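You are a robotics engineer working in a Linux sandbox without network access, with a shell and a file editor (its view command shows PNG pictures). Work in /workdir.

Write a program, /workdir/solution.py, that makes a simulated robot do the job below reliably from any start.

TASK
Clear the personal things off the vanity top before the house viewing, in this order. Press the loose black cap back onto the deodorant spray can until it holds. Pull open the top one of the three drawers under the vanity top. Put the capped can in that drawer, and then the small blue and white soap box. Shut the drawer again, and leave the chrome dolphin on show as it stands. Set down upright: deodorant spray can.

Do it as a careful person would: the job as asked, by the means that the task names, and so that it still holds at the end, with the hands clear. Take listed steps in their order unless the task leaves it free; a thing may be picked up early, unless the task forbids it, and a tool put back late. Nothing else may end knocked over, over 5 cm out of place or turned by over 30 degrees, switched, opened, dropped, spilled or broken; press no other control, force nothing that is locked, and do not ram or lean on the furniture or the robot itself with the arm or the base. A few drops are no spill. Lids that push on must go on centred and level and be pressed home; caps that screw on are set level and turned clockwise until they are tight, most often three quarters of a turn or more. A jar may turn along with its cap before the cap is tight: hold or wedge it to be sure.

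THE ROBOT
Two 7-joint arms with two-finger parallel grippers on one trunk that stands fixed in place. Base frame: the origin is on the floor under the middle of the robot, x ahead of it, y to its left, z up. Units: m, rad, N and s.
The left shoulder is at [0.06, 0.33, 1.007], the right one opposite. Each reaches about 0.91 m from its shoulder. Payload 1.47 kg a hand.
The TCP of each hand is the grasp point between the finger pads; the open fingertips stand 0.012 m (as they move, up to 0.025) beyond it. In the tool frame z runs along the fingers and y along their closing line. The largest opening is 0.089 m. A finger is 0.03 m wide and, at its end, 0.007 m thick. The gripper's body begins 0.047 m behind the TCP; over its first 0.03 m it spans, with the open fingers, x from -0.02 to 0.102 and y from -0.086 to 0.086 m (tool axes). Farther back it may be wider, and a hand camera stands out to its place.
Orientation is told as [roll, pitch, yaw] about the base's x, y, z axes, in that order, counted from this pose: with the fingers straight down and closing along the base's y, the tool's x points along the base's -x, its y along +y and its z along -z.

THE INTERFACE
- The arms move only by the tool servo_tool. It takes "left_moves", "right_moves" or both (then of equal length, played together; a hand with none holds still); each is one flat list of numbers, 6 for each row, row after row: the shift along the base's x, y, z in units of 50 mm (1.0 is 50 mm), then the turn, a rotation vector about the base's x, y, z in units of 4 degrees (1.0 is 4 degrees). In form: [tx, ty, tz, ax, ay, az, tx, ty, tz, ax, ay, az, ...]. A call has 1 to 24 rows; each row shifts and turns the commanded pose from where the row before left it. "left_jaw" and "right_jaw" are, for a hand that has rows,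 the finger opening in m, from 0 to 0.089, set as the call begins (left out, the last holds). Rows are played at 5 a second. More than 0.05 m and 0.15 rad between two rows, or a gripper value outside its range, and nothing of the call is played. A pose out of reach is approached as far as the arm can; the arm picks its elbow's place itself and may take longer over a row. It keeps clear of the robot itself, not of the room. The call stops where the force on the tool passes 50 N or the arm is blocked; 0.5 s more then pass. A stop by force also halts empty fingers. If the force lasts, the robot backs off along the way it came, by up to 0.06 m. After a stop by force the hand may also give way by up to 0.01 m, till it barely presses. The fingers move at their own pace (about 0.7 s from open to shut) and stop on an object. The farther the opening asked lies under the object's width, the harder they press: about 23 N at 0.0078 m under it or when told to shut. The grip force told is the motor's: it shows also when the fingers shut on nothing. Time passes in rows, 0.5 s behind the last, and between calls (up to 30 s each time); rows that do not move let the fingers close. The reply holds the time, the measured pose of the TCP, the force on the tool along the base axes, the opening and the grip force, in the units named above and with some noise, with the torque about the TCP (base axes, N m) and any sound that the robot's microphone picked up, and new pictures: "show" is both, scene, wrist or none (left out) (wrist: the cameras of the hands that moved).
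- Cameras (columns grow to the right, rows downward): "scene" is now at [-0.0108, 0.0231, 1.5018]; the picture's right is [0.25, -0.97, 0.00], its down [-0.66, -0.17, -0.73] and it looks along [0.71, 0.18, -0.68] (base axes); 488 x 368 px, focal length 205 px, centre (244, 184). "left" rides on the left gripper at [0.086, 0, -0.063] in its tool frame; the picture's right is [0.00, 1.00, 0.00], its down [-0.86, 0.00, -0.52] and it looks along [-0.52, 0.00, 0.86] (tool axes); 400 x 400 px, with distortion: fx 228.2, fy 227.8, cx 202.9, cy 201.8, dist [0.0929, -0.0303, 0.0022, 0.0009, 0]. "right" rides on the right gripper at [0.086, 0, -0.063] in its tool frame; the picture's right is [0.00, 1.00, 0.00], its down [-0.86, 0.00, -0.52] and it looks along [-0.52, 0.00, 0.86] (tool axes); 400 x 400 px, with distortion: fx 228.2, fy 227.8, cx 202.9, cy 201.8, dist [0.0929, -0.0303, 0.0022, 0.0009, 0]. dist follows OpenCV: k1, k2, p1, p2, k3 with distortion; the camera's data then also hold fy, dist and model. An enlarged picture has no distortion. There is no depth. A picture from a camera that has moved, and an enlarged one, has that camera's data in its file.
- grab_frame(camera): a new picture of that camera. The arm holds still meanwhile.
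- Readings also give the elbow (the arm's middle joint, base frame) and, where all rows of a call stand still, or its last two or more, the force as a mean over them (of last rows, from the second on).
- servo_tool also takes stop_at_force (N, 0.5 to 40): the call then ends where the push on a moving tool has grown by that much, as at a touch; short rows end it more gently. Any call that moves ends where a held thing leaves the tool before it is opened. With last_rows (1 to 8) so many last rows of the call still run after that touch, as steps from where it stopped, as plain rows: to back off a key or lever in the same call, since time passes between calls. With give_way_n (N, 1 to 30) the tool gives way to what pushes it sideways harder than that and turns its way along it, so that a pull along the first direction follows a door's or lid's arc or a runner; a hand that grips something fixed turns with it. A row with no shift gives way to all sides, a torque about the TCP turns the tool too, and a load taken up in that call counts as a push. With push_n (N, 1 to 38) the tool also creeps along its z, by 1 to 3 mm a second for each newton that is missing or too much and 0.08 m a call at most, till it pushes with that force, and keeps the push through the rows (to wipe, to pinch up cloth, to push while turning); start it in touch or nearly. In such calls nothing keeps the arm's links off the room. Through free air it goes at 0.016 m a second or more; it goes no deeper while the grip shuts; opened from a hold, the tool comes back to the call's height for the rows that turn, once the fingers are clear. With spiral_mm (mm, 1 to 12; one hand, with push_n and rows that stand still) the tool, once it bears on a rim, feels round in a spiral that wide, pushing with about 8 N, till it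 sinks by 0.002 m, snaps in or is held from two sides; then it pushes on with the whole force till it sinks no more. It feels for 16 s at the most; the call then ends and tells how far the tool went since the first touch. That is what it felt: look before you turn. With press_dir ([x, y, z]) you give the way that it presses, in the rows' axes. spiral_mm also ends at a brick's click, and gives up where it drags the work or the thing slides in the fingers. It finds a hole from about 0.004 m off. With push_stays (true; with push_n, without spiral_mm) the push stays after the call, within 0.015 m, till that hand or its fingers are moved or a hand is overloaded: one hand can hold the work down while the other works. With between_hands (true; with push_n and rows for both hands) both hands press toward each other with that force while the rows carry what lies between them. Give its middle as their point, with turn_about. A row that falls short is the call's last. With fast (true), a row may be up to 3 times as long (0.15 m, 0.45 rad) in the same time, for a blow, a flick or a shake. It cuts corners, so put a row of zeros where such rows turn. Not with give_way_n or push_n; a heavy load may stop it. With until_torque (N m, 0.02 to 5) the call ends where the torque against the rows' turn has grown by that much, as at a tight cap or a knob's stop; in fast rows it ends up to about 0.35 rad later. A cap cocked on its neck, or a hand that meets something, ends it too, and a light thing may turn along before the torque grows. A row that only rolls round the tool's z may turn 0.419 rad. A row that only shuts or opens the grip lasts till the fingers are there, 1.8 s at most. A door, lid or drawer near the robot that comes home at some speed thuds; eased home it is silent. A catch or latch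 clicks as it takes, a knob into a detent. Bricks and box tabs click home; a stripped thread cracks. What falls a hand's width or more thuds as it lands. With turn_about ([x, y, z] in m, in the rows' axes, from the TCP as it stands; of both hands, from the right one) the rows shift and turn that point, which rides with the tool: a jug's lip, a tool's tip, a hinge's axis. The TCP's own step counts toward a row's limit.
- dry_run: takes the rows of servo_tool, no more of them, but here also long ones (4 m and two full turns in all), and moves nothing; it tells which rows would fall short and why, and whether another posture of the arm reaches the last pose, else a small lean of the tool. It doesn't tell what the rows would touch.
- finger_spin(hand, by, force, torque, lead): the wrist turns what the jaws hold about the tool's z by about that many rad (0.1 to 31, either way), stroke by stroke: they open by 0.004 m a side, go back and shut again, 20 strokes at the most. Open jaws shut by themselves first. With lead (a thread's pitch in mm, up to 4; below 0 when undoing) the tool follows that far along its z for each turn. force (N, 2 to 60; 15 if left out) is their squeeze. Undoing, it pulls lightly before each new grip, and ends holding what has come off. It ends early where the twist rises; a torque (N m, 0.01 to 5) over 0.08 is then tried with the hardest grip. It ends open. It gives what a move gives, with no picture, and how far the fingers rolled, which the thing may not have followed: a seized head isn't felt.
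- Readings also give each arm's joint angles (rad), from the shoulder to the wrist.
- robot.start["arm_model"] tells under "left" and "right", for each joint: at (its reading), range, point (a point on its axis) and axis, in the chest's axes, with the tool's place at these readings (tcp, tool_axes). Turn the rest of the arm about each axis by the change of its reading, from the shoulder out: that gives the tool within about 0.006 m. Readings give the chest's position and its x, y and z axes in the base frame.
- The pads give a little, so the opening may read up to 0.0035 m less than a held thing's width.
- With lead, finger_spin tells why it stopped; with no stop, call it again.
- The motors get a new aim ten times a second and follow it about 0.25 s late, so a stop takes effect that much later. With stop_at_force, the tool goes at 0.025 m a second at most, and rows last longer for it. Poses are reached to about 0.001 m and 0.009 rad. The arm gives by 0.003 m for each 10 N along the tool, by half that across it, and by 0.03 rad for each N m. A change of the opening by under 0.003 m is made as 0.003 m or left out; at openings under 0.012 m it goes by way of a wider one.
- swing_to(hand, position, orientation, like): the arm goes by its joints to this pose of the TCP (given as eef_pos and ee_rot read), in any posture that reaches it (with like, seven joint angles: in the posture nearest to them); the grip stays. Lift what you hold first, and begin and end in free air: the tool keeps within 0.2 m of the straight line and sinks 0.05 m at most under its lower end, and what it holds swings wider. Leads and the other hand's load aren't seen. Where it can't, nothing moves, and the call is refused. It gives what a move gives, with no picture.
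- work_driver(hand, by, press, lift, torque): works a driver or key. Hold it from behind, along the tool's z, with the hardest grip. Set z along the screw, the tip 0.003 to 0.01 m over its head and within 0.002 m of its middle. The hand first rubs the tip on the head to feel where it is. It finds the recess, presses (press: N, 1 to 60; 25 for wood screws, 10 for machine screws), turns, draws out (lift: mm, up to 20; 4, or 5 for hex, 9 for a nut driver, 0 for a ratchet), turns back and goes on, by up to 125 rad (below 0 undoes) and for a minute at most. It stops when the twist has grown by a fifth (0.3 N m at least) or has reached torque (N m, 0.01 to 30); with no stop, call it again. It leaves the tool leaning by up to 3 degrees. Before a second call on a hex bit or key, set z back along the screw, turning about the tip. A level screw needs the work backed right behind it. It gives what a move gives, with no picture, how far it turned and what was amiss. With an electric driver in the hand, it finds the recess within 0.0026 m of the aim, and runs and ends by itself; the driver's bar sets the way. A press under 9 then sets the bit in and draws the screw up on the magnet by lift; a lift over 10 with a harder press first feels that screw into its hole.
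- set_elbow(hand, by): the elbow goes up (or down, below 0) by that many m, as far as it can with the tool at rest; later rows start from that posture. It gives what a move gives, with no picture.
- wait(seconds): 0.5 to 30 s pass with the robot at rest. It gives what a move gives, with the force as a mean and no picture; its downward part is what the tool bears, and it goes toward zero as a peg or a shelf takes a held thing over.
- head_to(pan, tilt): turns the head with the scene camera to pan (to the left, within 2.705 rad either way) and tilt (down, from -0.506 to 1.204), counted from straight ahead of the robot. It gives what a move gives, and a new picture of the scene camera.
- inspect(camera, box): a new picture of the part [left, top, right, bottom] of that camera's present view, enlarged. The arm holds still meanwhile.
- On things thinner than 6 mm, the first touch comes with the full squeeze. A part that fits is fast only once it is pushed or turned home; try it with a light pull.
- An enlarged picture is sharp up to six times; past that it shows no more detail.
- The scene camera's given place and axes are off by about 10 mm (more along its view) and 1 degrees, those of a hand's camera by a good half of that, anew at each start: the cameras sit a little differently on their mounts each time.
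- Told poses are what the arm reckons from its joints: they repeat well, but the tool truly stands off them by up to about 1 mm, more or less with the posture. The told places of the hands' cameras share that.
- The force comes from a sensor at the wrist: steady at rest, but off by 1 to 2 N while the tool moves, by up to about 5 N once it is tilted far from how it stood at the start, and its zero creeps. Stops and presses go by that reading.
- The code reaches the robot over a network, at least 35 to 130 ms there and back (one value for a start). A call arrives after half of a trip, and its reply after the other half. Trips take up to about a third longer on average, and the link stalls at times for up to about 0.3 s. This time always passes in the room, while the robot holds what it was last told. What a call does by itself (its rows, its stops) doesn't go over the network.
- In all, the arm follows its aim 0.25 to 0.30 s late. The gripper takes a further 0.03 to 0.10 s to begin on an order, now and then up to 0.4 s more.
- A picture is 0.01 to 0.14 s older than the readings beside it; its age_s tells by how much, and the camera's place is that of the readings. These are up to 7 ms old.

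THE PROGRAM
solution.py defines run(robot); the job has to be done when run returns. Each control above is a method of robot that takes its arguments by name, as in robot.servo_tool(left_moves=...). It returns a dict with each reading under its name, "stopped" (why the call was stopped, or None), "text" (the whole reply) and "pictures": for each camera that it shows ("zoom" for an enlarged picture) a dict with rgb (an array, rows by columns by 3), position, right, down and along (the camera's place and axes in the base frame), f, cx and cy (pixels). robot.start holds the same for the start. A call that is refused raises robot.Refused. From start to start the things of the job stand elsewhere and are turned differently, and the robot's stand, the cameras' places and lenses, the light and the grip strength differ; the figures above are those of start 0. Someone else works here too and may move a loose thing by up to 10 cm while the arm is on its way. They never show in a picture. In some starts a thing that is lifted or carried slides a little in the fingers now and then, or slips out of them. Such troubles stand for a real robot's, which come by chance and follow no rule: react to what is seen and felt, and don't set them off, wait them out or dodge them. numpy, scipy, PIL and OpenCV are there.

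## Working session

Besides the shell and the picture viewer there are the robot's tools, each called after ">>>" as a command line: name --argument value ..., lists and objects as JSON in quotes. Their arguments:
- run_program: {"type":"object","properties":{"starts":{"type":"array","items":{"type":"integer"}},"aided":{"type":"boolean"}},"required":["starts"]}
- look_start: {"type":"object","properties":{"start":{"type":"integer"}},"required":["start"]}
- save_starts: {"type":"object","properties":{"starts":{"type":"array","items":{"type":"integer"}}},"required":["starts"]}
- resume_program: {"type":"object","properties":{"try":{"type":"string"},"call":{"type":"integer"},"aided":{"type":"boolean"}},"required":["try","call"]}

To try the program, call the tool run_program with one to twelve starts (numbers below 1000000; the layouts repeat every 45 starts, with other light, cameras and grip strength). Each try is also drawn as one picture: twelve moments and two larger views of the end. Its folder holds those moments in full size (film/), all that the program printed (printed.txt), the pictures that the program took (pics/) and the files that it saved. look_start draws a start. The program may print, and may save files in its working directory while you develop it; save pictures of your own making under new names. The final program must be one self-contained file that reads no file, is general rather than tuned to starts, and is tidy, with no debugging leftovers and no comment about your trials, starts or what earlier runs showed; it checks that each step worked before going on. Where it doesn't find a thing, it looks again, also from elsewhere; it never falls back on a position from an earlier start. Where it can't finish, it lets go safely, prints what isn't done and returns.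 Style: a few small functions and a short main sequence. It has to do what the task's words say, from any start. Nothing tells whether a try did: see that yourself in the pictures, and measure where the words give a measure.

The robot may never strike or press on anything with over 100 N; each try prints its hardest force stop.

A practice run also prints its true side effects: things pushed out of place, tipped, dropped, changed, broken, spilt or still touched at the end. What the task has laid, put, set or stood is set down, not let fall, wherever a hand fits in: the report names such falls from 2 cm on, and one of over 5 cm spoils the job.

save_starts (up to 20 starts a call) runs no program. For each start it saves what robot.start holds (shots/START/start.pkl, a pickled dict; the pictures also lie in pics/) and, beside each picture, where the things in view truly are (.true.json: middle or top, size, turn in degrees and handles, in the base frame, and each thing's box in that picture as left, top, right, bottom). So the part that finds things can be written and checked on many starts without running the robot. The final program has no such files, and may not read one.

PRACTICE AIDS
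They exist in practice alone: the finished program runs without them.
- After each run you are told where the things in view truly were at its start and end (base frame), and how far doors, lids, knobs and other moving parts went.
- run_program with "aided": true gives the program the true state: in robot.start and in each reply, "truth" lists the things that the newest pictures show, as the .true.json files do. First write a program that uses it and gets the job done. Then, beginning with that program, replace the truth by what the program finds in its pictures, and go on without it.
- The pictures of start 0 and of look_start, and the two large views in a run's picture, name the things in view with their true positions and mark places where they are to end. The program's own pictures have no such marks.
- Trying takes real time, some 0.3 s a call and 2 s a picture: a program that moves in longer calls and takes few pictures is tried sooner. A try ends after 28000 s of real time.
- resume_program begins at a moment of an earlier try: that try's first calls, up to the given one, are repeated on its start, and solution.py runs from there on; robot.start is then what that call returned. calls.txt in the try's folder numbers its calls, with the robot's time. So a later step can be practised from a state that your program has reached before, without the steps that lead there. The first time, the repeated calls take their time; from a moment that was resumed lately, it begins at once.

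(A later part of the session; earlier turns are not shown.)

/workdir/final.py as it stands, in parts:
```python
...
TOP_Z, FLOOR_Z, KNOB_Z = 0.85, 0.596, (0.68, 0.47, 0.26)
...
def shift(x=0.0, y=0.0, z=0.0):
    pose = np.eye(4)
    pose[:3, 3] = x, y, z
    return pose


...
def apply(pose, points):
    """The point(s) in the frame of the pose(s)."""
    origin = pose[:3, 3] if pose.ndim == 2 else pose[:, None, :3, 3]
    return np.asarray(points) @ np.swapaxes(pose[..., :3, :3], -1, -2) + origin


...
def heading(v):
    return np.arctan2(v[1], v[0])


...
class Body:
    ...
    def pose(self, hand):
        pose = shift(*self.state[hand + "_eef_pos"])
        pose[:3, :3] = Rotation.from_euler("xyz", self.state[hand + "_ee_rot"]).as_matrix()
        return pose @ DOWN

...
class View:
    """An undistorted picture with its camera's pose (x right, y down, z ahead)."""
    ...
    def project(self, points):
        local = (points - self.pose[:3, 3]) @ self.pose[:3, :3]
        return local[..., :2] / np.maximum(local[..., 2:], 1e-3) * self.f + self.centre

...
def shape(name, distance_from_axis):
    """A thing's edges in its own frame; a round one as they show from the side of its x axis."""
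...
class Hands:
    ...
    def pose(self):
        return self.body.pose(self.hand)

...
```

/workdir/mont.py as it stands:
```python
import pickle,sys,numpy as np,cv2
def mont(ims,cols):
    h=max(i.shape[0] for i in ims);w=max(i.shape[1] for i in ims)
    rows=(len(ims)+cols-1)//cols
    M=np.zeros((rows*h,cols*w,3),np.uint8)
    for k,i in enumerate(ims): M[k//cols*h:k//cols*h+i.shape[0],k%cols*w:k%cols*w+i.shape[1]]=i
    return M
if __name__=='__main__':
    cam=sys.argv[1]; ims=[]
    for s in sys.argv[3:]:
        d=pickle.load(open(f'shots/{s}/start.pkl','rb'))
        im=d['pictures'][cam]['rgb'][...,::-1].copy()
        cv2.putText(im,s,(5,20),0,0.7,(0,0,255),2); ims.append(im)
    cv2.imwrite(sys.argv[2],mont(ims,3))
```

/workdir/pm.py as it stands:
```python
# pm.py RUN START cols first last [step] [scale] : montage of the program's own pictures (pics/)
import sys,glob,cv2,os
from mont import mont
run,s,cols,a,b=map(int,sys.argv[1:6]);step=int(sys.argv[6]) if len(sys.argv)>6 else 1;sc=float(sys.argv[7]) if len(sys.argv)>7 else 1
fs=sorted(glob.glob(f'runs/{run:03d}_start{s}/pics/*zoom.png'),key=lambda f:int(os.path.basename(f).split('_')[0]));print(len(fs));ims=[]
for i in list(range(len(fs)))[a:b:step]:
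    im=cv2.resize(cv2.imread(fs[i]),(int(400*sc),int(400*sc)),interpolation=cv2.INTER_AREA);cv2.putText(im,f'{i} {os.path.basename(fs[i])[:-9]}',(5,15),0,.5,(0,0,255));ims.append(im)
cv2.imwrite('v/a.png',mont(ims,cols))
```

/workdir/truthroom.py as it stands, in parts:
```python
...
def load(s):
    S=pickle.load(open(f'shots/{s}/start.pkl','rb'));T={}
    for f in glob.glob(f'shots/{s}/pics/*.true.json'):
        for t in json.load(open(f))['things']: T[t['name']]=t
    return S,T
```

```bash
cd /workdir; cat src/f_see.py src/e_body.py; cat tly.py; cat x3.py
```

```text
# ---------------------------------------------------------------- pictures

TCP_IN_CAMERA = shift(0, 0.041, 0.099)
Edges = namedtuple("Edges", "points along faces")  # samples, the stretch each stands for, the normals beside it


def blur(image, sigma):
    return cv2.GaussianBlur(image, (0, 0), sigma)


def sample(image, pixels):
    return map_coordinates(image, [pixels[..., 1] - 0.5, pixels[..., 0] - 0.5], order=1, mode="nearest")


def moved(step):
    """A hand camera's step from its told place: a shift, and a turn about the point between the fingers."""
    return shift(*step[:3]) @ TCP_IN_CAMERA @ turn(*step[3:]) @ np.linalg.inv(TCP_IN_CAMERA)


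class View:
    """An undistorted picture with its camera's pose (x right, y down, z ahead)."""

    def __init__(self, picture, mount=np.eye(4)):
        self.pose = shift(*picture["position"])
        self.pose[:3, :3] = np.transpose([picture["right"], picture["down"], picture["along"]])
        self.pose = self.pose @ mount
        self.f, self.centre = picture["f"], np.array([picture["cx"], picture["cy"]])
        self.rgb = blur(picture["rgb"].astype(np.float32), 0.8)
        self.gray, self.size = self.rgb.mean(2), np.array(self.rgb.shape[1::-1])
        self.clear = np.ones_like(self.gray)

    def shrunk(self, point, scale):
        """A copy with at most this many pixels per metre at the point."""
        small, factor = copy(self), min(scale / self.scale(point), 1.0)
        small.rgb, small.gray, small.clear = (
            cv2.resize(image, None, fx=factor, fy=factor, interpolation=cv2.INTER_AREA)
            for image in (self.rgb, self.gray, self.clear))
        small.f, small.centre, small.size = self.f * factor, self.centre * factor, self.size * factor
        return small

    def seen_after(self, step, pose):
        """Where a pose would seem to be if the camera were moved by this step."""
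        return self.pose @ np.linalg.inv(self.pose @ moved(step)) @ pose

    def project(self, points):
        local = (points - self.pose[:3, 3]) @ self.pose[:3, :3]
        return local[..., :2] / np.maximum(local[..., 2:], 1e-3) * self.f + self.centre

    def scale(self, point):
        """Pixels per metre at a point."""
        return self.f / max((point - self.pose[:3, 3]) @ self.pose[:3, 2], 1e-3)

    def frames(self, pixels):
        return ((pixels > 2) & (pixels < self.size - 2)).all(-1)

    def shows(self, pixels):
        return self.frames(pixels) & (sample(self.clear, pixels) > 0.9)

    def screened(self, points, solids, margin):
        """Which of the points have one of the solids within the margin of their line of sight."""
        rays = points + np.linspace(0.03, 0.9, 70)[:, None, None] * (self.pose[:3, 3] - points)
        return np.any([distance(rays, body).min(0) <= margin for body in solids], 0)

    def hide(self, centres, radii):
        """Leave out of account what these spheres cover."""
        for centre, radius in zip(centres, radii):
            if self.scale(centre) * radius < 0.5 * self.f:
                cv2.circle(self.clear, self.project(centre).astype(int).tolist(),
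                           int(self.scale(centre) * radius * 1.1) + 2, 0, -1)

    def hide_thing(self, name, pose):
        x, y, z = SIZES[name]
        rim = TURNS[:, :3, 0] * RADIUS if name in ROUND else grid((-x / 2, x / 2), (-y / 2, y / 2), [0])
        pixels = self.project(apply(pose, np.vstack([rim - (0, 0, 0.002), rim + (0, 0, z)]) * (1.12, 1.12, 1)))
        cv2.fillConvexPoly(self.clear, cv2.convexHull(pixels.clip(-9999, 9999).astype(np.int32)), 0)

    def outline(self, edges, poses):
        """Pixels and normals of the edges at the pose(s), and their lengths where they face the camera."""
        turned = np.swapaxes(poses[..., :3, :3], -1, -2)
        points = edges.points @ turned + poses[..., None, :3, 3]
        pixels = self.project(points)
        along = self.project(points + edges.along @ turned) - pixels
        sight = (self.pose[:3, 3] - points) @ poses[..., :3, :3]
        facing = ((sight[..., None, :] * edges.faces).sum(-1) >= 0).any(-1)
        return pixels, unit(along[..., ::-1] * (1, -1)), np.linalg.norm(along, axis=-1) * facing

    def step(self, pixels, normals):
        """How much the colour changes across the pixels."""
        planes = np.moveaxis(self.rgb, 2, 0)
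        change = [sample(plane, pixels + normals) - sample(plane, pixels - normals) for plane in planes]
        return np.sqrt(np.mean(np.square(change), 0))

    def rise(self, pixels, normals):
        return sample(self.gray, pixels + 0.7 * normals) - sample(self.gray, pixels - 0.7 * normals)

    def groove(self, pixels, normals):
        sides = sample(self.gray, pixels + 2.5 * normals), sample(self.gray, pixels - 2.5 * normals)
        return np.minimum(*sides) - sample(self.gray, pixels)


def segment(first, last, count, faces=((0, 0, 0), (0, 0, 0))):
    first, last = np.array(first, float), np.array(last, float)
    return Edges(first + (last - first) * (np.arange(count)[:, None] + 0.5) / count,
                 np.tile((last - first) / count, (count, 1)), np.tile(np.array(faces, float), (count, 1, 1)))


def joined(parts):
    return Edges(*map(np.concatenate, zip(*parts)))


def finger_edges():
    """The outline of the fully open fingers in the tool frame."""
    lines = [((0.01479, 0.0497, 0.01099), (0.01479, 0.047, 0.01099), 4),
             ((0.01, 0.0444, 0.01232), (-0.01, 0.0444, 0.01232), 10),
             ((-0.01585, 0.0444, 0.007), (-0.01585, 0.0444, -0.02), 10),
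             ((0.01479, 0.05116, -0.005), (0.01479, 0.05116, 0.009), 10)]
    mirror = np.array([1, -1, 1])
    return joined([segment(b, a, count) for a, b, count in lines] +
                  [segment(mirror * a, mirror * b, count) for a, b, count in lines])


def fit(view, edges, pose_of, spread, reaches, response, least=3.0):
    """Small steps, expected within `spread`, that lay the edges at pose_of(steps) on those in the picture.

    Also returns each sample's miss in pixels (infinite without an edge) and its length in view.
    """
    steps = np.zeros(len(spread))
    for reach in reaches:
        pixels, normals, lengths = view.outline(edges, pose_of(steps))
        lengths = lengths * view.shows(pixels)
        offsets = np.linspace(-reach, reach, 41)
        strength = response(pixels[:, None] + offsets[:, None] * normals[:, None], normals[:, None])
        best = (strength * (1 - 0.5 * (offsets / reach) ** 2)).argmax(1)[:, None]
        peak = np.take_along_axis(strength, best, 1)
        crest = np.maximum(strength - 0.6 * peak, 1e-9) * (np.abs(offsets - offsets[best]) < 2)
        targets = pixels + normals * (crest @ offsets / crest.sum(1))[:, None]
        weights = np.sqrt(lengths / (lengths.mean() + 1e-9)) * np.clip(peak[:, 0] / least - 1, 0, 1)

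        def misses(trial):
            return ((view.project(apply(pose_of(trial), edges.points)) - targets) * normals).sum(1)

        def costs(trial):
            scaled = misses(trial) * weights * 6 / reach
            return np.r_[np.sign(scaled) * np.sqrt(np.log1p(scaled ** 2)), trial / spread]

        steps = least_squares(costs, steps, x_scale=spread, max_nfev=20).x
    return steps, np.where(peak[:, 0] > least, np.abs(misses(steps)), np.inf), lengths


def measure_mount(view, tool):
    """How the hand's camera truly sits on its mount, from the open fingers in its picture; and a weight."""
    edges, smooth = finger_edges(), blur(np.log(view.gray + 15), 1.5)
    slips = grid(*[np.arange(-34, 35, 2)] * 2)[:, None]
    guesses = []
    for depth in np.arange(-0.018, 0.0181, 0.003):
        pixels, normals, _ = view.outline(edges, view.seen_after([0, 0, depth, 0, 0, 0], tool))
        outside, inside = (sample(smooth, pixels + slips + side * normals) for side in (3, -3))
        contrast = (outside - inside).mean(1)
        slip = slips[contrast.argmax(), 0] * (TCP_IN_CAMERA[2, 3] - depth) / view.f
        guesses.append((contrast.max(), *-slip, depth, 0, 0, 0))
    guess = np.array(max(guesses)[1:])
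    step, misses, _ = fit(view, edges, lambda step: view.seen_after(guess + step, tool),
                          np.repeat([0.008, 0.007], 3), (6, 3, 2), view.rise)
    return guess + step, np.full(6, max(np.minimum(misses, 2).mean(), 0.08) ** -4)


# ---------------------------------------------------------------- moving

class Body:
    """The robot's controls, in terms of poses."""

    def __init__(self, robot):
        self.robot, self.state, self.heard = robot, dict(robot.start), ""
        self.arms = {hand: Arm(robot.start, hand) for hand in HANDS}

    def call(self, control, **arguments):
        reply = getattr(self.robot, control)(**arguments)
        self.state.update(reply)
        self.heard += reply.get("heard", "")
        return reply

    def pose(self, hand):
        pose = shift(*self.state[hand + "_eef_pos"])
        pose[:3, :3] = Rotation.from_euler("xyz", self.state[hand + "_ee_rot"]).as_matrix()
        return pose @ DOWN

    def joints(self, hand):
        return np.array(self.state[hand + "_joint angles"])

    def width(self, hand):
        return self.state[hand + "_grip_width"]

    def play(self, hand, rows, **options):
        """Play rows of [shift, rotation vector]; returns why they were stopped, or None."""
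        rows = np.asarray(rows) / np.repeat([0.05, np.radians(4)], 3)
        for first in range(0, len(rows), 24):
            options[hand + "_moves"] = rows[first:first + 24].ravel().tolist()
            if self.call("servo_tool", **options)["stopped"]:
                break
        return self.state["stopped"]

    def move(self, hand, goal, step=0.04, **options):
        """Go straight to the goal pose and settle there."""
        offset, rotation = difference(self.pose(hand), goal)
        count = int(1 + max(np.linalg.norm(offset) / step, np.linalg.norm(rotation) / (3 * step)))
        return self.play(hand, [np.r_[offset, rotation] / count] * count + [np.zeros(6)], **options)

    def grip(self, hand, jaw):
        self.play(hand, np.zeros((3, 6)), **{hand + "_jaw": jaw})
        return self.width(hand)

    def swing(self, hand, q):
        """Go to a posture by the joints, in steps short enough for the tool to stay near a line."""
        arm, first = self.arms[hand], self.joints(hand)
        steps = int(1 + np.abs(q - first)[:6].max() / 1.1)
        for like in np.linspace(first, q, steps + 1)[1:]:
            pose = arm.links(like[None])[1][0] @ DOWN
            self.call("swing_to", hand=hand, position=pose[:3, 3].tolist(), like=like.tolist(),
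                      orientation=Rotation.from_matrix(pose[:3, :3]).as_euler("xyz").tolist())


from tjob import *
# true-ish brushes (drawer frame): segments with radius
def sample_pose(rng,room,n='capped can'):
    obs=[solid(room.drawer(),r) for r in DRAWER[1:4]]+[solid(room.drawer(),((.385,.4),(-.2,.2),(.5,.7)))]+room.loose((n,))
    def gapof(p): return min(distance(apply(p,grid([0],[0],np.linspace(.02,.146,12))),b).min() for b in obs)-.023
    while 1:
        a=rng.uniform(0,6.283);f=np.array([rng.uniform(.1,.25),rng.uniform(-.14,.1)])
        c=f+rng.uniform(.03,.11)*np.array([np.cos(a),np.sin(a)])
        p=room.drawer()@shift(*c,FLOOR_Z)@turn(z=a)@resting(n,turn(y=np.pi/2))
        if abs(c[1])>.16 or c[0]<.07 or gapof(p)<0: continue
        if rng.random()<.7:
            d=rng.choice([-1,1])*p[:3,1]*.002
            while gapof(shift(*d)@p)>0: p=shift(*d)@p
        return p
if __name__=='__main__':
  for k in map(int,sys.argv[1:]):
    rng=np.random.default_rng(k);n='capped can'
    for j in range(10):
        s=Sim(k);room=s.room;del room.things['cap'],room.things['can'];room.slide_to(room.travel())
        room.things[n]=p=sample_pose(rng,room);V=np.linalg.inv(room.drawer())@p;t=time.time()
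        s.do(('stow',n))
        print(j,middle(n,V)[:2].round(3),round(np.degrees(heading(V[:3,2]))),s.out,f'{time.time()-t:.0f}s',flush=True)

def _seen(r,s,names):
    if SHOW: print(f' {s.body.state["t"]:.0f} #{len(LOG)-1}',can_truth(s).replace(' brushes ',' ')[:90]);SHOW.clear()
SHOW=[];wrap(Job,'look_in_drawer',_seen)
for _n in('bring','bear_on'): wrap(Hands,_n,lambda r,s,name,plan,*a,_n=_n:(print('  ',_n,((plan.poses['end']-plan.poses['touch'])[:3,3]@s.room.vanity[:3,:3]).round(2)[:2] if _n=='bear_on' else ('in' if in_drawer(plan.poses['goal']) else 'top')+' lying'*lying(plan.poses['goal']),end=''),_n=='bear_on' and SHOW.append(1)))
def _run(robot):
    J=Job(robot);n='capped can';room=J.room;rng=np.random.default_rng(int(abs(robot.start['left_eef_pos'][0])*1e4)+SEED)
    for st in(J.find_drawers,J.cap_can,J.open_drawer): J.attempt(st)
    J.look_in_drawer([n])
    for trial in range(COUNT):
        try:
            J.survey((n,));plan=J.plan.carry(n,*drawer_spots(room,n));W=plan.poses['way'].copy();plan.poses['way']=W[:3];J.take(n,plan)
            u=rng.uniform(.35,1.75)
            if u>1: J.go(W[2],.025);P=blend(W[2:3],W[3],u-1)[0]
            else: P=blend(W[1:2],W[2],u)[0]
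            J.go(P);f=P[:3,3]
            J.move(shift(*f)@turn(*rng.normal(0,.06,2))@shift(*-f)@P);J.release(.075);J.rise();print(f'\ndrop {trial} u {u:.2f}',end='')
        except Failed as e: J.back_out();print('\nreal trouble',end='')
        SHOW.append(1)
        try: J.attempt(J.stow,n);print(' DONE',can_truth(J).replace(' brushes ',' '),end='')
        except Failed as e: print('NOT DONE',e);break
        try: J.bring(n,J.plan.set_aside(n,np.eye(4)))
        except Failed as e: J.back_out();J.attempt(J.stow,n);J.bring(n,J.plan.set_aside(n,np.eye(4)))
```

```bash
cd /workdir; python pm.py 40 308 5 17 37 1 0.8; cp v/a.png v/b.png; cat dev.py; python - <<'E'
from dev import *
import pickle
L=pickle.load(open('runs/037_start212/log.pkl','rb'))
for i,l in enumerate(L):
    for t in l['truth'] or []:
        if 'brush' in t['name'] and l['vanity'] is not None and l['name'].startswith('survey_drawer'):
            D=l['vanity']@shift(-l['out'])
            print(i,l['name'],t['name'],apply(np.linalg.inv(D),t['centre']).round(3),{k:v for k,v in t.items() if k not in('name','centre','box')}, round(np.degrees(heading(D[:3,0])),1))
E
```

```text
77
import pickle,glob,sys,os,time,json
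exec(''.join(open(f'/workdir/src/{f}.py').read() for f in('a_base','b_arm','c_room','d_plan','e_body','f_see','f_find','f_eyes','g_job')))
from mont import mont
def logs(run,starts=None):
    for f in sorted(glob.glob(f'/workdir/runs/{run:03d}_start*/log.pkl'),key=lambda f:int(f.split('start')[1].split('/')[0])):
        s=int(f.split('start')[1].split('/')[0])
        if starts is None or s in starts: yield s,pickle.load(open(f,'rb'))
def toolpose(l):
    h=l['cam'];p=shift(*l['state'][h+'_eef_pos']);p[:3,:3]=Rotation.from_euler('xyz',l['state'][h+'_ee_rot']).as_matrix();return p@DOWN
def mounts(L,n=4):
    M={}
    for l in L:
        h=l['cam']
        if h!='scene' and l['pic']['f']<245 and l['state'][h+'_grip_width']>.088 and len(M.setdefault(h,[]))<n:
            M[h].append(measure_mount(View(l['pic']),toolpose(l)))
    return {h:moved(np.average([m[0] for m in ms],0,[m[1]**-4 for m in ms])) for h,ms in M.items()},M
def views(runs,starts=None):
    for run in runs:
        for s,L in logs(run,starts):
            f=f'/workdir/runs/{run:03d}_start{s}/mounts.pkl'
            if not os.path.exists(f): pickle.dump(mounts(L)[0],open(f,'wb'))
            M=pickle.load(open(f,'rb'))
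            for i,l in enumerate(L):
                if l['cam']=='scene' or l['cam'] in M:
                    l.update(id=f'{run}/{s}/{i}',mount=M.get(l['cam'],np.eye(4)),T={t['name']:t for t in (l['truth'] or [])[::-1]});yield l
def mkview(l):
    v=View(l['pic'],l['mount'])
    if l['cam']!='scene':
        sp=hand_spheres(l['state'][l['cam']+'_grip_width']);v.hide(apply(toolpose(l),sp[:,:3]),sp[:,3])
    return v
def views2(runs,starts=None,name=None):
    for run in runs:
        for s,L in logs(run,starts):
            for i,l in enumerate(L):
                if name is None or l['name'].startswith(name):
                    l.update(id=f'{run}/{s}/{i}',T={t['name']:t for t in (l['truth'] or [])[::-1]});yield l
def draw(v,im,name,P,col=(0,0,255)):
    sp,E=face_camera(v,name,P[None]);px,n,ln=v.outline(E,sp[0])
    for p,a,ok in zip(px,ln,v.shows(px)):
        if a>0 and abs(p).max()<9999: cv2.circle(im,(p-.5).round().astype(int).tolist(),1,col if ok else (255,200,0),-1)
def bgr(l,txt=''):
    im=l['pic']['rgb'][...,::-1].copy();cv2.putText(im,l['id']+' '+l['name']+' '+txt,(5,15),0,.5,(0,0,255));return im
```

View /workdir/v/b.png

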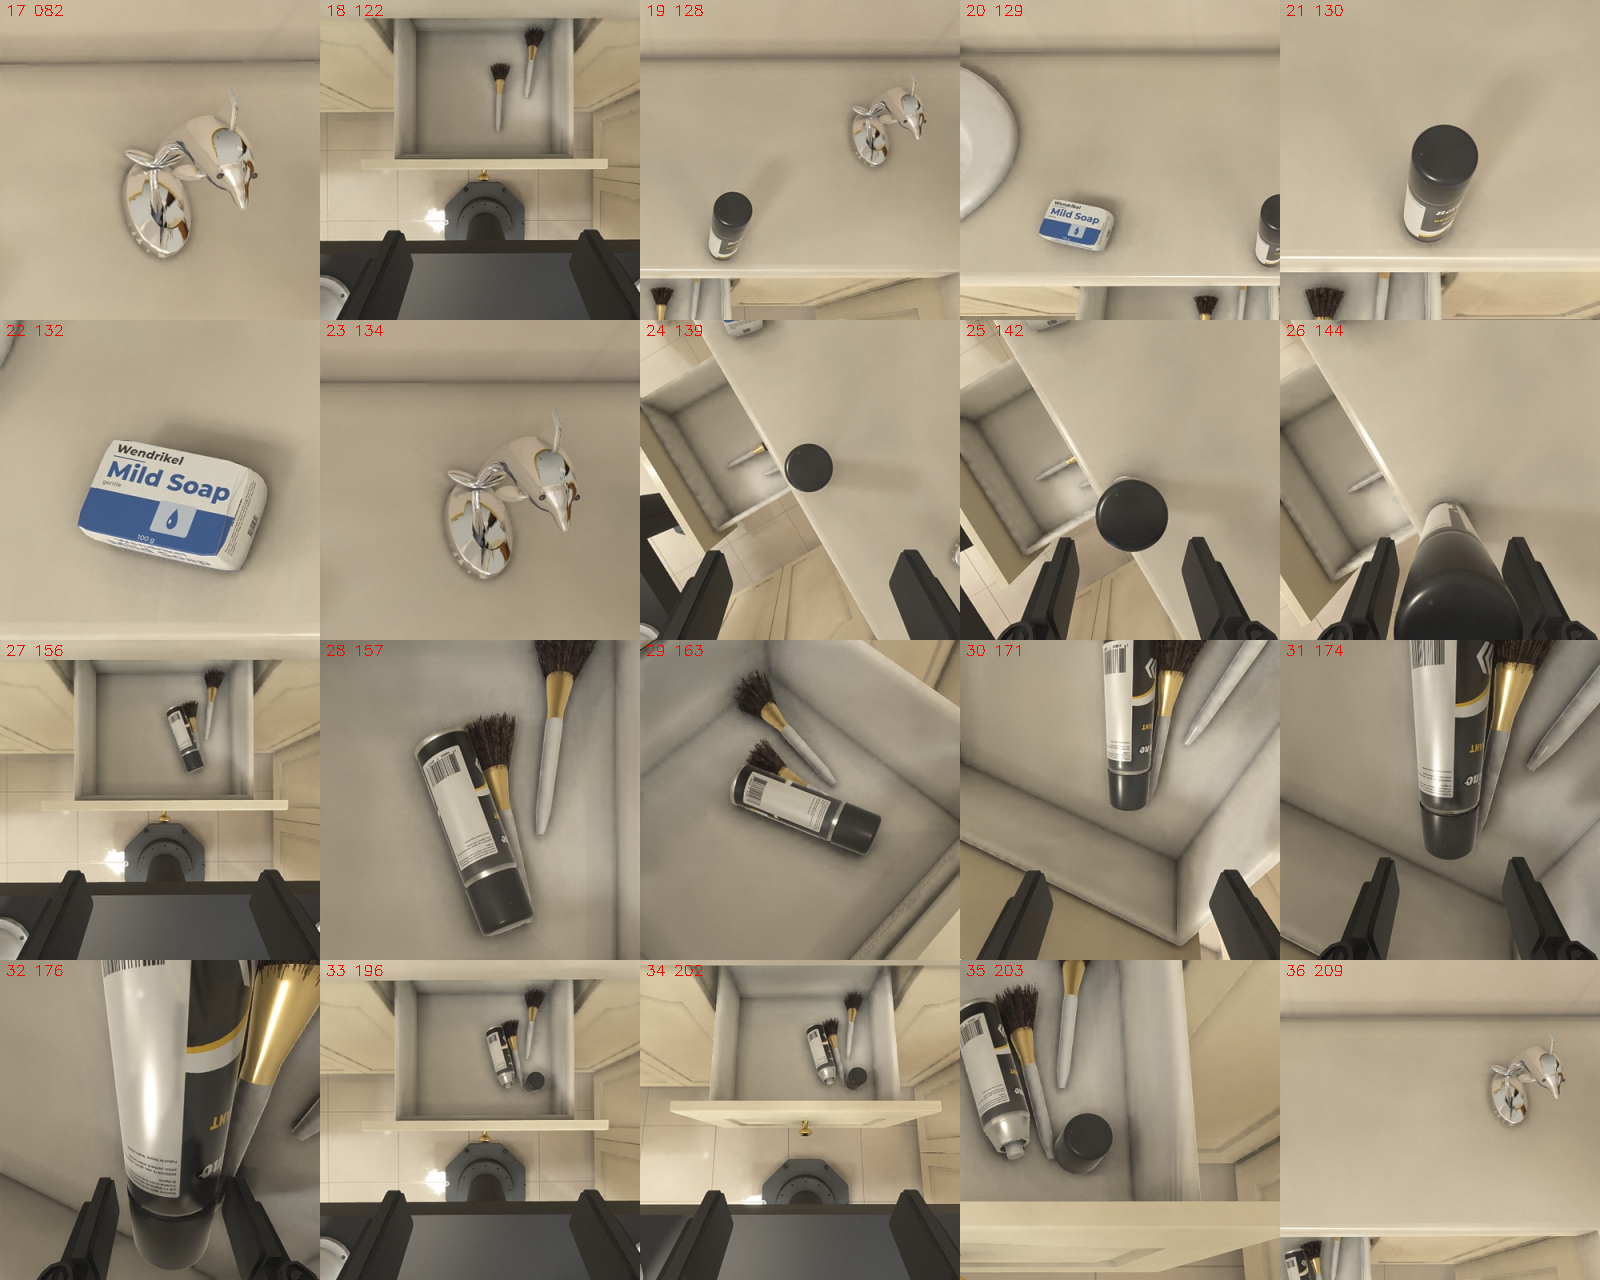

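```bash
cd /workdir; cp -r src src_old9
cat > rb.py <<'E'
from dev import *
def load(f):
    j=json.load(open(f+'.json'));j['rgb']=cv2.imread(f+'.png')[...,::-1].copy();return j
def rect(v,rgb,c,z,half,px=4000):
    s=np.arange(-half,half,1/px);X,Y=np.meshgrid(-s,-s,indexing='ij')
    P=np.dstack([c[0]+X,c[1]+Y,np.full(X.shape,z)]);p=v.project(P).astype(np.float32)-.5
    return cv2.remap(rgb[...,::-1].copy(),p[...,0],p[...,1],cv2.INTER_CUBIC)
if __name__=='__main__':
    ims=[]
    for f in('157','163','203'):
        p=load(f'runs/040_start308/pics/{f}_zoom');v=View(p);print(p['rgb'].shape,p['f'],p['position'])
        if f=='157':
            d=v.pose[:3,:3]@[(330/400*p['rgb'].shape[1]-v.centre[0])/v.f,(120/400*p['rgb'].shape[1]-v.centre[1])/v.f,1];c=v.pose[:3,3]+d*(FLOOR_Z+.01-v.pose[2,3])/d[2]
        ims.append(rect(v,p['rgb'],c,FLOOR_Z+.01,.11,3000))
    print(c);cv2.imwrite('v/a.png',np.hstack(ims))
E
python rb.py; grep -il brush shots/*/*.json shots/*/pics/*.json 2>/dev/null | head -3; python - <<'E'
import pickle
L=pickle.load(open('/workdir/runs/037_start212/log.pkl','rb'))
for l in L:
    if l['name'].startswith('survey_drawer'): print(l['truth']);break
E
cat resume_tail.py
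```

```text
(400, 400, 3) 738.8 [0.3298, 0.01, 1.121]
(400, 400, 3) 385.3 [0.3662, 0.0997, 0.9346]
(400, 400, 3) 626.0 [0.2541, 0.0101, 1.0819]
[ 0.58964215 -0.14614512  0.606     ]
[{'name': 'deodorant can', 'centre': [0.633, 0.236, 0.927], 'size': [0.048, 0.048, 0.154], 'yaw': 63.0, 'tilt': 0, 'foot_top_z': [0.85, 1.004]}, {'name': 'vanity top drawer', 'centre': [0.419, 0.06, 0.638], 'handles': [[0.258, 0.06, 0.68]], 'moves': 'slides', 'axis': [-1.0, 0.0, 0.0], 'now': 0.2737, 'shut_open': [0.0, 0.293]}, {'name': 'vanity top drawer', 'top': [0.48, 0.06, 0.596], 'size': [0.354, 0.327], 'yaw': -90.0}, {'name': 'soap box', 'centre': [0.738, -0.028, 0.867], 'size': [0.092, 0.062, 0.034], 'yaw': 27.0, 'tilt': 0, 'foot_top_z': [0.85, 0.884]}, {'name': 'lid', 'centre': [0.633, 0.236, 0.994], 'size': [0.048, 0.048, 0.043], 'yaw': 165.0, 'tilt': 0, 'foot_top_z': [0.973, 1.016]}]

# ======== resume harness ========
def resumed(robot,RUN,START,IDX):
    now=robot.start;robot.start=pickle.load(open(f'/workdir/shots/{START}/start.pkl','rb'))
    J=Job(robot);J.body.state.update(now);room=J.room
    L=pickle.load(open(f'/workdir/runs/{RUN:03d}_start{START}/log.pkl','rb'));l=L[IDX]
    room.vanity=l['vanity'];room.out=l['out'];room.things=dict(l['things']);room.brushes=[Solid(*b) for b in l['brushes']]
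    for h in HANDS:
        M=[x['mount'] for x in L[:IDX+1] if x['cam']==h][-1];r=Rotation.from_matrix(M[:3,:3]).as_rotvec()
        J.eyes.mounts[h].append((np.r_[(M@np.linalg.inv(moved(np.r_[0,0,0,r])))[:3,3],r],np.full(6,1e6)))
    J.hand=min(HANDS,key=lambda h:-J.body.joints(h)[0]);J.pressed_home=True
    return J
def can_truth(J,T=None):
    T=T or LOG[-1]['truth'];d={t['name']:t for t in T[::-1]};D=np.linalg.inv(J.room.drawer());o=''
    if 'deodorant can' in d:
        c=apply(D,d['deodorant can']['centre']);o=f"can {c.round(3)} tilt {d['deodorant can']['tilt']}"
        if 'lid' in d: o+=f" head {np.degrees(heading(apply(D,d['lid']['centre'])-c)):.0f}"
    return o+' brushes '+' '.join(f"{apply(D,t['centre'])[:2].round(3)}/{t['yaw']:.0f}" for t in T if t['name']=='makeup brush')
```

View /workdir/v/a.png

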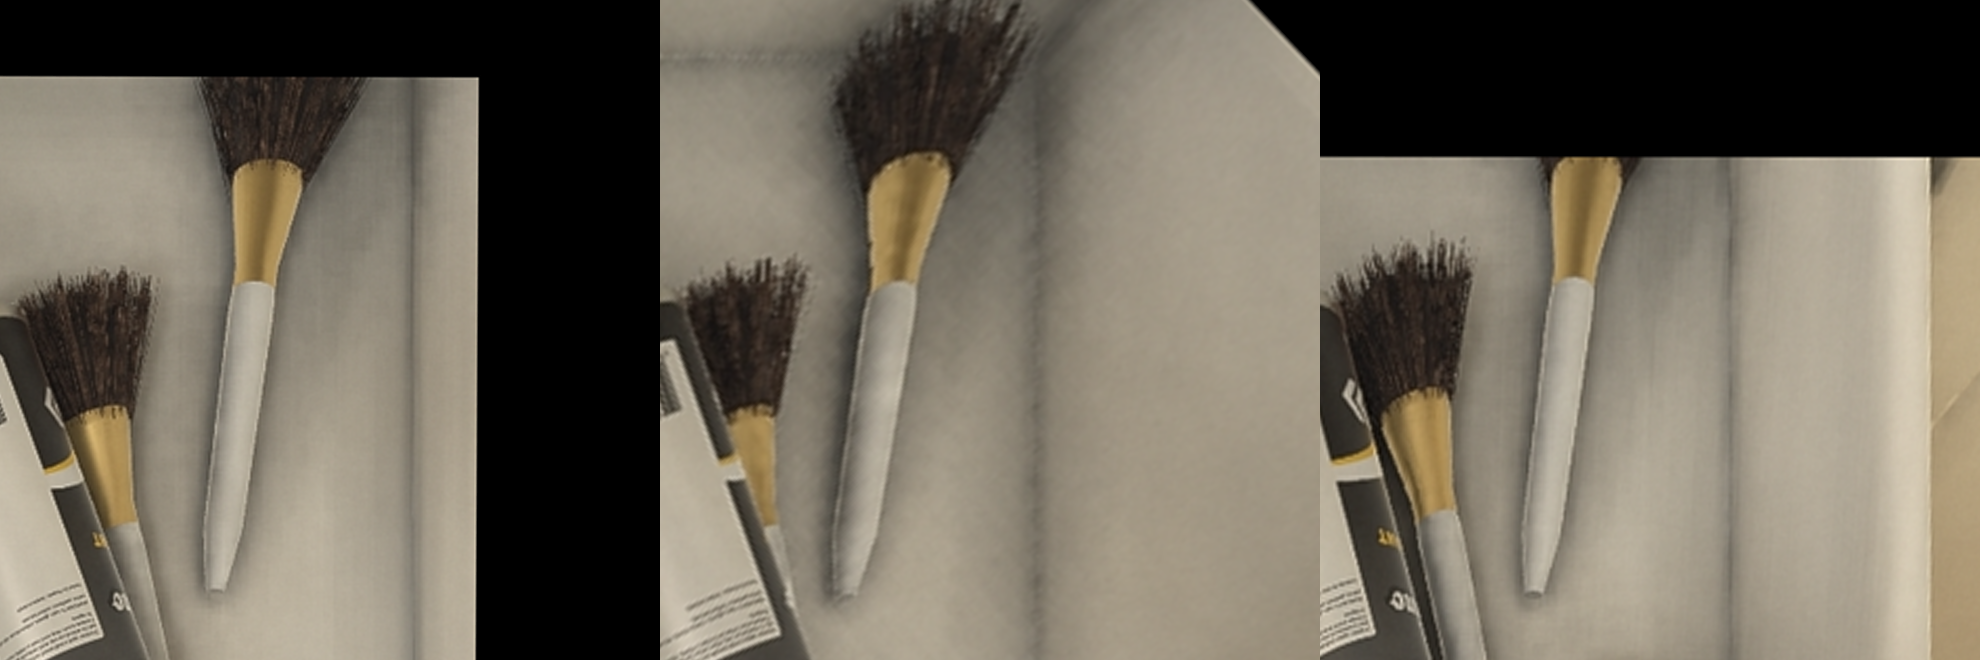

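```bash
cd /workdir; python - <<'E'
from dev import *
import collections
seen=0
for f in sorted(glob.glob('runs/0[23]*/log.pkl')):
    try: L=pickle.load(open(f,'rb'))
    except Exception as e: continue
    out=[]
    for i,l in enumerate(L):
        if not isinstance(l,dict) or l.get('vanity') is None: continue
        for t in l.get('truth') or []:
            if 'brush' in t['name']:
                D=l['vanity']@shift(-l['out']);c=apply(np.linalg.inv(D),t['centre']).round(3)
                out.append((i,c.tolist(),round(t['yaw']-np.degrees(heading(D[:3,0]))),t.get('tilt'),t['size'],t.get('foot_top_z')))
    if out:
        u=[]
        for o in out:
            if not any(np.linalg.norm(np.subtract(o[1],p[1]))<.012 and abs(o[2]-p[2])<8 for p in u): u.append(o)
        print(f,len(out));[print('    ',o) for o in u[:8]]
        seen+=1
E
```

```text
runs/020_start10/log.pkl 4
     (34, [0.293, -0.126, 0.612], -6, 0, [0.173, 0.031, 0.031], [0.596, 0.627])
     (34, [0.204, -0.043, 0.612], -2, 0, [0.173, 0.031, 0.031], [0.596, 0.627])
runs/020_start3/log.pkl 1
     (25, [0.205, -0.04, 0.612], -2, 0, [0.173, 0.031, 0.031], [0.596, 0.627])
runs/020_start46/log.pkl 1
     (44, [0.207, -0.046, 0.612], -1, 0, [0.173, 0.031, 0.031], [0.596, 0.627])
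runs/020_start5/log.pkl 1
     (25, [0.205, -0.043, 0.612], -2, 0, [0.173, 0.031, 0.031], [0.596, 0.627])
runs/021_start13/log.pkl 4
     (25, [0.294, -0.129, 0.612], -6, 0, [0.173, 0.031, 0.031], [0.596, 0.627])
     (25, [0.206, -0.046, 0.612], -2, 0, [0.173, 0.031, 0.031], [0.596, 0.627])
runs/021_start44/log.pkl 30
     (35, [0.191, 0.069, 0.604], 34, 126, [0.173, 0.031, 0.031], [0.573, 0.635])
     (35, [0.28, -0.151, 0.609], -5, 72, [0.173, 0.031, 0.031], [0.585, 0.632])
runs/021_start9/log.pkl 16
     (25, [0.292, -0.125, 0.612], -6, 0, [0.173, 0.031, 0.031], [0.596, 0.627])
     (28, [0.211, -0.04, 0.612], -2, 0, [0.173, 0.031, 0.031], [0.596, 0.627])
     (42, [0.198, -0.061, 0.602], -30, 164, [0.173, 0.031, 0.031], [0.571, 0.633])
runs/022_start45/log.pkl 1
     (43, [0.205, -0.041, 0.612], -2, 0, [0.173, 0.031, 0.031], [0.596, 0.627])
runs/022_start47/log.pkl 2
     (43, [0.204, -0.043, 0.612], -2, 0, [0.173, 0.031, 0.031], [0.596, 0.627])
runs/022_start48/log.pkl 24
     (27, [0.203, -0.044, 0.612], -2, 0, [0.173, 0.031, 0.031], [0.596, 0.627])
     (30, [0.221, -0.043, 0.612], -5, 0, [0.173, 0.031, 0.031], [0.596, 0.627])
     (30, [0.291, -0.128, 0.612], -6, 0, [0.173, 0.031, 0.031], [0.596, 0.627])
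runs/022_start59/log.pkl 2
     (130, [0.205, -0.042, 0.612], -2, 0, [0.173, 0.031, 0.031], [0.596, 0.627])
runs/022_start79/log.pkl 3
     (53, [0.204, -0.041, 0.612], -2, 0, [0.173, 0.031, 0.031], [0.596, 0.627])
runs/025_start48/log.pkl 1
     (36, [0.204, -0.044, 0.612], -2, 0, [0.173, 0.031, 0.031], [0.596, 0.627])
runs/025_start50/log.pkl 14
     (27, [0.204, -0.039, 0.612], -2, 0, [0.173, 0.031, 0.031], [0.596, 0.627])
     (36, [0.293, -0.122, 0.612], -6, 0, [0.173, 0.031, 0.031], [0.596, 0.627])
runs/025_start58/log.pkl 4
     (26, [0.294, -0.125, 0.612], -6, 0, [0.173, 0.031, 0.031], [0.596, 0.627])
     (26, [0.206, -0.042, 0.612], -2, 0, [0.173, 0.031, 0.031], [0.596, 0.627])
runs/025_start67/log.pkl 1
     (43, [0.204, -0.042, 0.612], -2, 0, [0.173, 0.031, 0.031], [0.596, 0.627])
runs/025_start87/log.pkl 6
     (30, [0.208, -0.041, 0.612], -2, 0, [0.173, 0.031, 0.031], [0.596, 0.627])
runs/027_start48/log.pkl 3
     (2, [0.204, -0.044, 0.612], -2, 0, [0.173, 0.031, 0.031], [0.596, 0.627])
runs/028_start50/log.pkl 18
     (2, [0.204, -0.039, 0.612], -2, 0, [0.173, 0.031, 0.031], [0.596, 0.627])
     (2, [0.293, -0.122, 0.612], -6, 0, [0.173, 0.031, 0.031], [0.596, 0.627])
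runs/029_start50/log.pkl 86
     (2, [0.204, -0.039, 0.612], -2, 0, [0.173, 0.031, 0.031], [0.596, 0.627])
     (2, [0.293, -0.122, 0.612], -6, 0, [0.173, 0.031, 0.031], [0.596, 0.627])
runs/030_start0/log.pkl 24
     (30, [0.205, -0.043, 0.612], -2, 0, [0.173, 0.031, 0.031], [0.596, 0.627])
     (30, [0.293, -0.127, 0.612], -6, 0, [0.173, 0.031, 0.031], [0.596, 0.627])
     (44, [0.217, -0.041, 0.612], -6, 0, [0.173, 0.031, 0.031], [0.596, 0.627])
     (48, [0.24, -0.03, 0.612], -22, 0, [0.173, 0.031, 0.031], [0.596, 0.627])
runs/030_start13/log.pkl 51
     (26, [0.291, -0.128, 0.612], -6, 0, [0.173, 0.031, 0.031], [0.596, 0.627])
     (26, [0.202, -0.044, 0.612], -2, 0, [0.173, 0.031, 0.031], [0.596, 0.627])
     (30, [0.306, -0.078, 0.604], -15, 126, [0.173, 0.031, 0.031], [0.573, 0.635])
runs/031_start5/log.pkl 1
     (26, [0.203, -0.042, 0.612], -2, 0, [0.173, 0.031, 0.031], [0.596, 0.627])
runs/033_start5/log.pkl 17
     (26, [0.203, -0.041, 0.612], -2, 0, [0.173, 0.031, 0.031], [0.596, 0.627])
     (31, [0.291, -0.125, 0.612], -6, 0, [0.173, 0.031, 0.031], [0.596, 0.627])
runs/034_start5/log.pkl 81
     (26, [0.203, -0.044, 0.612], -2, 0, [0.173, 0.031, 0.031], [0.596, 0.627])
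     (34, [0.292, -0.128, 0.612], -6, 0, [0.173, 0.031, 0.031], [0.596, 0.627])
     (102, [0.199, -0.072, 0.602], -14, 160, [0.173, 0.031, 0.031], [0.57, 0.634])
runs/034_start9/log.pkl 60
     (27, [0.291, -0.125, 0.612], -6, 0, [0.173, 0.031, 0.031], [0.596, 0.627])
     (30, [0.204, -0.04, 0.612], -2, 0, [0.173, 0.031, 0.031], [0.596, 0.627])
     (127, [0.281, -0.082, 0.609], 24, 54, [0.173, 0.031, 0.031], [0.585, 0.634])
runs/035_start103/log.pkl 2
     (26, [0.204, -0.04, 0.612], -2, 0, [0.173, 0.031, 0.031], [0.596, 0.627])
runs/035_start104/log.pkl 2
     (110, [0.205, -0.045, 0.612], -2, 0, [0.173, 0.031, 0.031], [0.596, 0.627])
runs/035_start120/log.pkl 1
     (58, [0.203, -0.041, 0.612], -2, 0, [0.173, 0.031, 0.031], [0.596, 0.627])
runs/035_start123/log.pkl 2
     (27, [0.203, -0.042, 0.612], -2, 0, [0.173, 0.031, 0.031], [0.596, 0.627])
     (27, [0.291, -0.126, 0.612], -6, 0, [0.173, 0.031, 0.031], [0.596, 0.627])
runs/035_start124/log.pkl 2
     (53, [0.205, -0.042, 0.612], -2, 0, [0.173, 0.031, 0.031], [0.596, 0.627])
runs/035_start130/log.pkl 6
     (26, [0.292, -0.126, 0.612], -6, 0, [0.173, 0.031, 0.031], [0.596, 0.627])
     (26, [0.205, -0.042, 0.612], -2, 0, [0.173, 0.031, 0.031], [0.596, 0.627])
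runs/035_start132/log.pkl 2
     (36, [0.204, -0.043, 0.612], -2, 0, [0.173, 0.031, 0.031], [0.596, 0.627])
runs/035_start91/log.pkl 1
     (45, [0.205, -0.041, 0.612], -2, 0, [0.173, 0.031, 0.031], [0.596, 0.627])
runs/035_start97/log.pkl 1
     (30, [0.203, -0.043, 0.612], -2, 0, [0.173, 0.031, 0.031], [0.596, 0.627])
runs/036_start135/log.pkl 1
     (43, [0.205, -0.042, 0.612], -2, 0, [0.173, 0.031, 0.031], [0.596, 0.627])
runs/036_start137/log.pkl 1
     (43, [0.203, -0.041, 0.612], -2, 0, [0.173, 0.031, 0.031], [0.596, 0.627])
runs/036_start138/log.pkl 2
     (27, [0.204, -0.044, 0.612], -2, 0, [0.173, 0.031, 0.031], [0.596, 0.627])
runs/036_start139/log.pkl 1
     (36, [0.204, -0.041, 0.612], -2, 0, [0.173, 0.031, 0.031], [0.596, 0.627])
runs/036_start145/log.pkl 3
     (36, [0.292, -0.123, 0.612], -6, 0, [0.173, 0.031, 0.031], [0.596, 0.627])
     (36, [0.204, -0.04, 0.612], -2, 0, [0.173, 0.031, 0.031], [0.596, 0.627])
runs/036_start150/log.pkl 3
     (26, [0.204, -0.042, 0.612], -2, 0, [0.173, 0.031, 0.031], [0.596, 0.627])
     (27, [0.292, -0.125, 0.612], -6, 0, [0.173, 0.031, 0.031], [0.596, 0.627])
runs/036_start152/log.pkl 1
     (27, [0.204, -0.043, 0.612], -2, 0, [0.173, 0.031, 0.031], [0.596, 0.627])
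runs/036_start154/log.pkl 2
     (26, [0.203, -0.042, 0.612], -2, 0, [0.173, 0.031, 0.031], [0.596, 0.627])
runs/037_start201/log.pkl 3
     (26, [0.204, -0.043, 0.612], -2, 0, [0.173, 0.031, 0.031], [0.596, 0.627])
     (27, [0.292, -0.127, 0.612], -6, 0, [0.173, 0.031, 0.031], [0.596, 0.627])
runs/037_start205/log.pkl 8
     (33, [0.204, -0.041, 0.612], -2, 0, [0.173, 0.031, 0.031], [0.596, 0.627])
     (34, [0.292, -0.124, 0.612], -6, 0, [0.173, 0.031, 0.031], [0.596, 0.627])
runs/037_start206/log.pkl 1
     (27, [0.204, -0.043, 0.612], -2, 0, [0.173, 0.031, 0.031], [0.596, 0.627])
runs/037_start207/log.pkl 6
     (27, [0.204, -0.042, 0.612], -2, 0, [0.173, 0.031, 0.031], [0.596, 0.627])
     (52, [0.293, -0.126, 0.612], -6, 0, [0.173, 0.031, 0.031], [0.596, 0.627])
runs/037_start209/log.pkl 4
     (31, [0.294, -0.127, 0.612], -6, 0, [0.173, 0.031, 0.031], [0.596, 0.627])
     (32, [0.205, -0.043, 0.612], -2, 0, [0.173, 0.031, 0.031], [0.596, 0.627])
runs/037_start211/log.pkl 1
     (27, [0.204, -0.043, 0.612], -2, 0, [0.173, 0.031, 0.031], [0.596, 0.627])
runs/037_start212/log.pkl 33
     (30, [0.292, -0.058, 0.612], 21, 18, [0.173, 0.031, 0.031], [0.592, 0.631])
     (30, [0.292, -0.126, 0.612], -6, 0, [0.173, 0.031, 0.031], [0.596, 0.627])
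runs/037_start215/log.pkl 4
     (27, [0.204, -0.041, 0.612], -2, 0, [0.173, 0.031, 0.031], [0.596, 0.627])
     (43, [0.293, -0.124, 0.612], -6, 0, [0.173, 0.031, 0.031], [0.596, 0.627])
runs/039_start230/log.pkl 2
     (26, [0.204, -0.042, 0.612], -2, 0, [0.173, 0.031, 0.031], [0.596, 0.627])
runs/039_start234/log.pkl 1
     (27, [0.291, -0.127, 0.612], -6, 0, [0.173, 0.031, 0.031], [0.596, 0.627])
runs/039_start239/log.pkl 2
     (45, [0.204, -0.043, 0.612], -2, 0, [0.173, 0.031, 0.031], [0.596, 0.627])
runs/039_start245/log.pkl 2
     (36, [0.203, -0.041, 0.612], -2, 0, [0.173, 0.031, 0.031], [0.596, 0.627])
runs/039_start262/log.pkl 3
     (31, [0.203, -0.042, 0.612], -2, 0, [0.173, 0.031, 0.031], [0.596, 0.627])
     (31, [0.292, -0.126, 0.612], -6, 0, [0.173, 0.031, 0.031], [0.596, 0.627])
runs/039_start263/log.pkl 1
     (26, [0.203, -0.041, 0.612], -2, 0, [0.173, 0.031, 0.031], [0.596, 0.627])
runs/039_start266/log.pkl 2
     (27, [0.203, -0.043, 0.612], -2, 0, [0.173, 0.031, 0.031], [0.596, 0.627])
runs/039_start268/log.pkl 14
     (30, [0.205, -0.044, 0.612], -1, 0, [0.173, 0.031, 0.031], [0.596, 0.627])
     (30, [0.294, -0.126, 0.612], -6, 0, [0.173, 0.031, 0.031], [0.596, 0.627])
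```

```bash
cd /workdir; wc -l runs/034_start5/calls.txt runs/021_start9/calls.txt; python - <<'E'
from dev import *
L=pickle.load(open('runs/034_start5/log.pkl','rb'))
for i,l in enumerate(L):
    for t in l.get('truth') or []:
        if 'brush' in t['name'] and t['tilt']>0:
            D=l['vanity']@shift(-l['out']);print(i,l['state']['t'],l['name'],apply(np.linalg.inv(D),t['centre']).round(3),t['tilt'])
E
cp solution.py keep_clean.py; printf 'def run(robot):\n    robot.wait(seconds=0.5)\n' > solution.py
```

```text
 1012 runs/034_start5/calls.txt
  417 runs/021_start9/calls.txt
 1429 total
102 1294.0 examine capped can [ 0.199 -0.072  0.602] 160
103 1321.2 track capped can [ 0.199 -0.072  0.602] 160
106 1374.3 examine capped can [ 0.199 -0.072  0.602] 160
107 1392.0 track capped can [ 0.199 -0.072  0.602] 160
110 1458.5 examine capped can [ 0.199 -0.072  0.602] 160
114 1540.6 examine capped can [ 0.199 -0.072  0.602] 160
115 1566.2 track capped can [ 0.199 -0.072  0.602] 160
116 1570.2 track capped can [ 0.199 -0.072  0.602] 160
117 1574.2 track capped can [ 0.199 -0.072  0.602] 160
120 1643.7 track capped can [ 0.199 -0.072  0.602] 160
121 1647.1 track capped can [ 0.199 -0.072  0.602] 160
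122 1650.5 track capped can [ 0.199 -0.072  0.602] 160
130 1729.9 track capped can [ 0.199 -0.072  0.602] 160
133 1775.2 examine capped can [ 0.199 -0.072  0.602] 160
134 1789.2 track capped can [ 0.199 -0.072  0.602] 160
135 1793.3 track capped can [ 0.199 -0.072  0.602] 160
136 1797.3 track capped can [ 0.199 -0.072  0.602] 160
145 1907.5 track capped can [ 0.199 -0.072  0.602] 160
148 1968.0 track capped can [ 0.199 -0.072  0.602] 160
149 1971.3 track capped can [ 0.199 -0.072  0.602] 160
150 1974.8 track capped can [ 0.199 -0.072  0.602] 160
161 2126.9 examine capped can [ 0.199 -0.072  0.602] 160
162 2166.5 track capped can [ 0.199 -0.072  0.602] 160
165 2225.5 examine capped can [ 0.199 -0.072  0.602] 160
166 2240.1 track capped can [ 0.199 -0.072  0.602] 160
177 2356.7 track capped can [ 0.199 -0.072  0.602] 160
180 2418.6 track capped can [ 0.199 -0.072  0.602] 160
181 2422.3 track capped can [ 0.199 -0.072  0.602] 160
182 2425.8 track capped can [ 0.199 -0.072  0.602] 160
```

```bash
cd /workdir; awk '$2>1290 && $2<1300' runs/034_start5/calls.txt
```

```text
533 1291.1 s servo_tool
534 1294.0 s servo_tool
535 1294.0 s inspect
```

>>> resume_program --try "034_start5" --call 535 --aided true

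```text
start 5: the program ran to its end; ended at 1295 s after 1 calls; force stops 0; side effects: deodorant tipped; deodorant was dropped, not set down; deodorant/cap was dropped, not set down; picture: runs/041_start5/film.png
truly, at the start (base frame, m): deodorant can middle [0.631, -0.075, 0.927], turned -88.0 degrees; vanity top drawer middle [0.693, 0.01, 0.638], slid to 0.0 (shut 0.0, open 0.293); soap box middle [0.644, 0.142, 0.867], turned 110.0 degrees
truly, at the end (base frame, m): deodorant can middle [0.335, -0.071, 0.62], turned 179.0 degrees; vanity top drawer middle [0.418, 0.01, 0.638], slid to 0.2749 (shut 0.0, open 0.293); vanity top drawer top [0.479, 0.01, 0.596], turned -90.0 degrees; soap box middle [0.649, 0.146, 0.867], turned 116.0 degrees; makeup brush middle [0.458, -0.06, 0.602], turned -14.0 degrees; lid middle [0.333, -0.138, 0.62], turned -1.0 degrees; window basin cold tap middle [0.105, -0.928, 0.919], turned to 0.0 degrees (shut 0.0, open 90.0); makeup brush middle [0.549, -0.116, 0.612], turned -6.0 degrees
truly, parts that move: vanity top drawer slides from 0 (shut) to 293 (open) mm: 0 at the start, 0 to 274.9 on the way, 274.9 at the end; vanity middle drawer slides from 0 (shut) to 293 (open) mm: 0 at the start, 0 to 0 on the way, 0 at the end; side basin right door turns from 0 (shut) to 100 (open) degrees: 0 at the start, 0 to 0 on the way, 0 at the end; side basin cold tap turns from 0 (shut) to 90 (open) degrees: 0 at the start, 0 to 0 on the way, 0 at the end; side basin hot tap turns from 0 (shut) to 90 (open) degrees: 0 at the start, 0 to 0 on the way, 0 at the end; window basin cold tap turns from 0 (shut) to 90 (open) degrees: 0 at the start, 0 to 0 on the way, 0 at the end
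```

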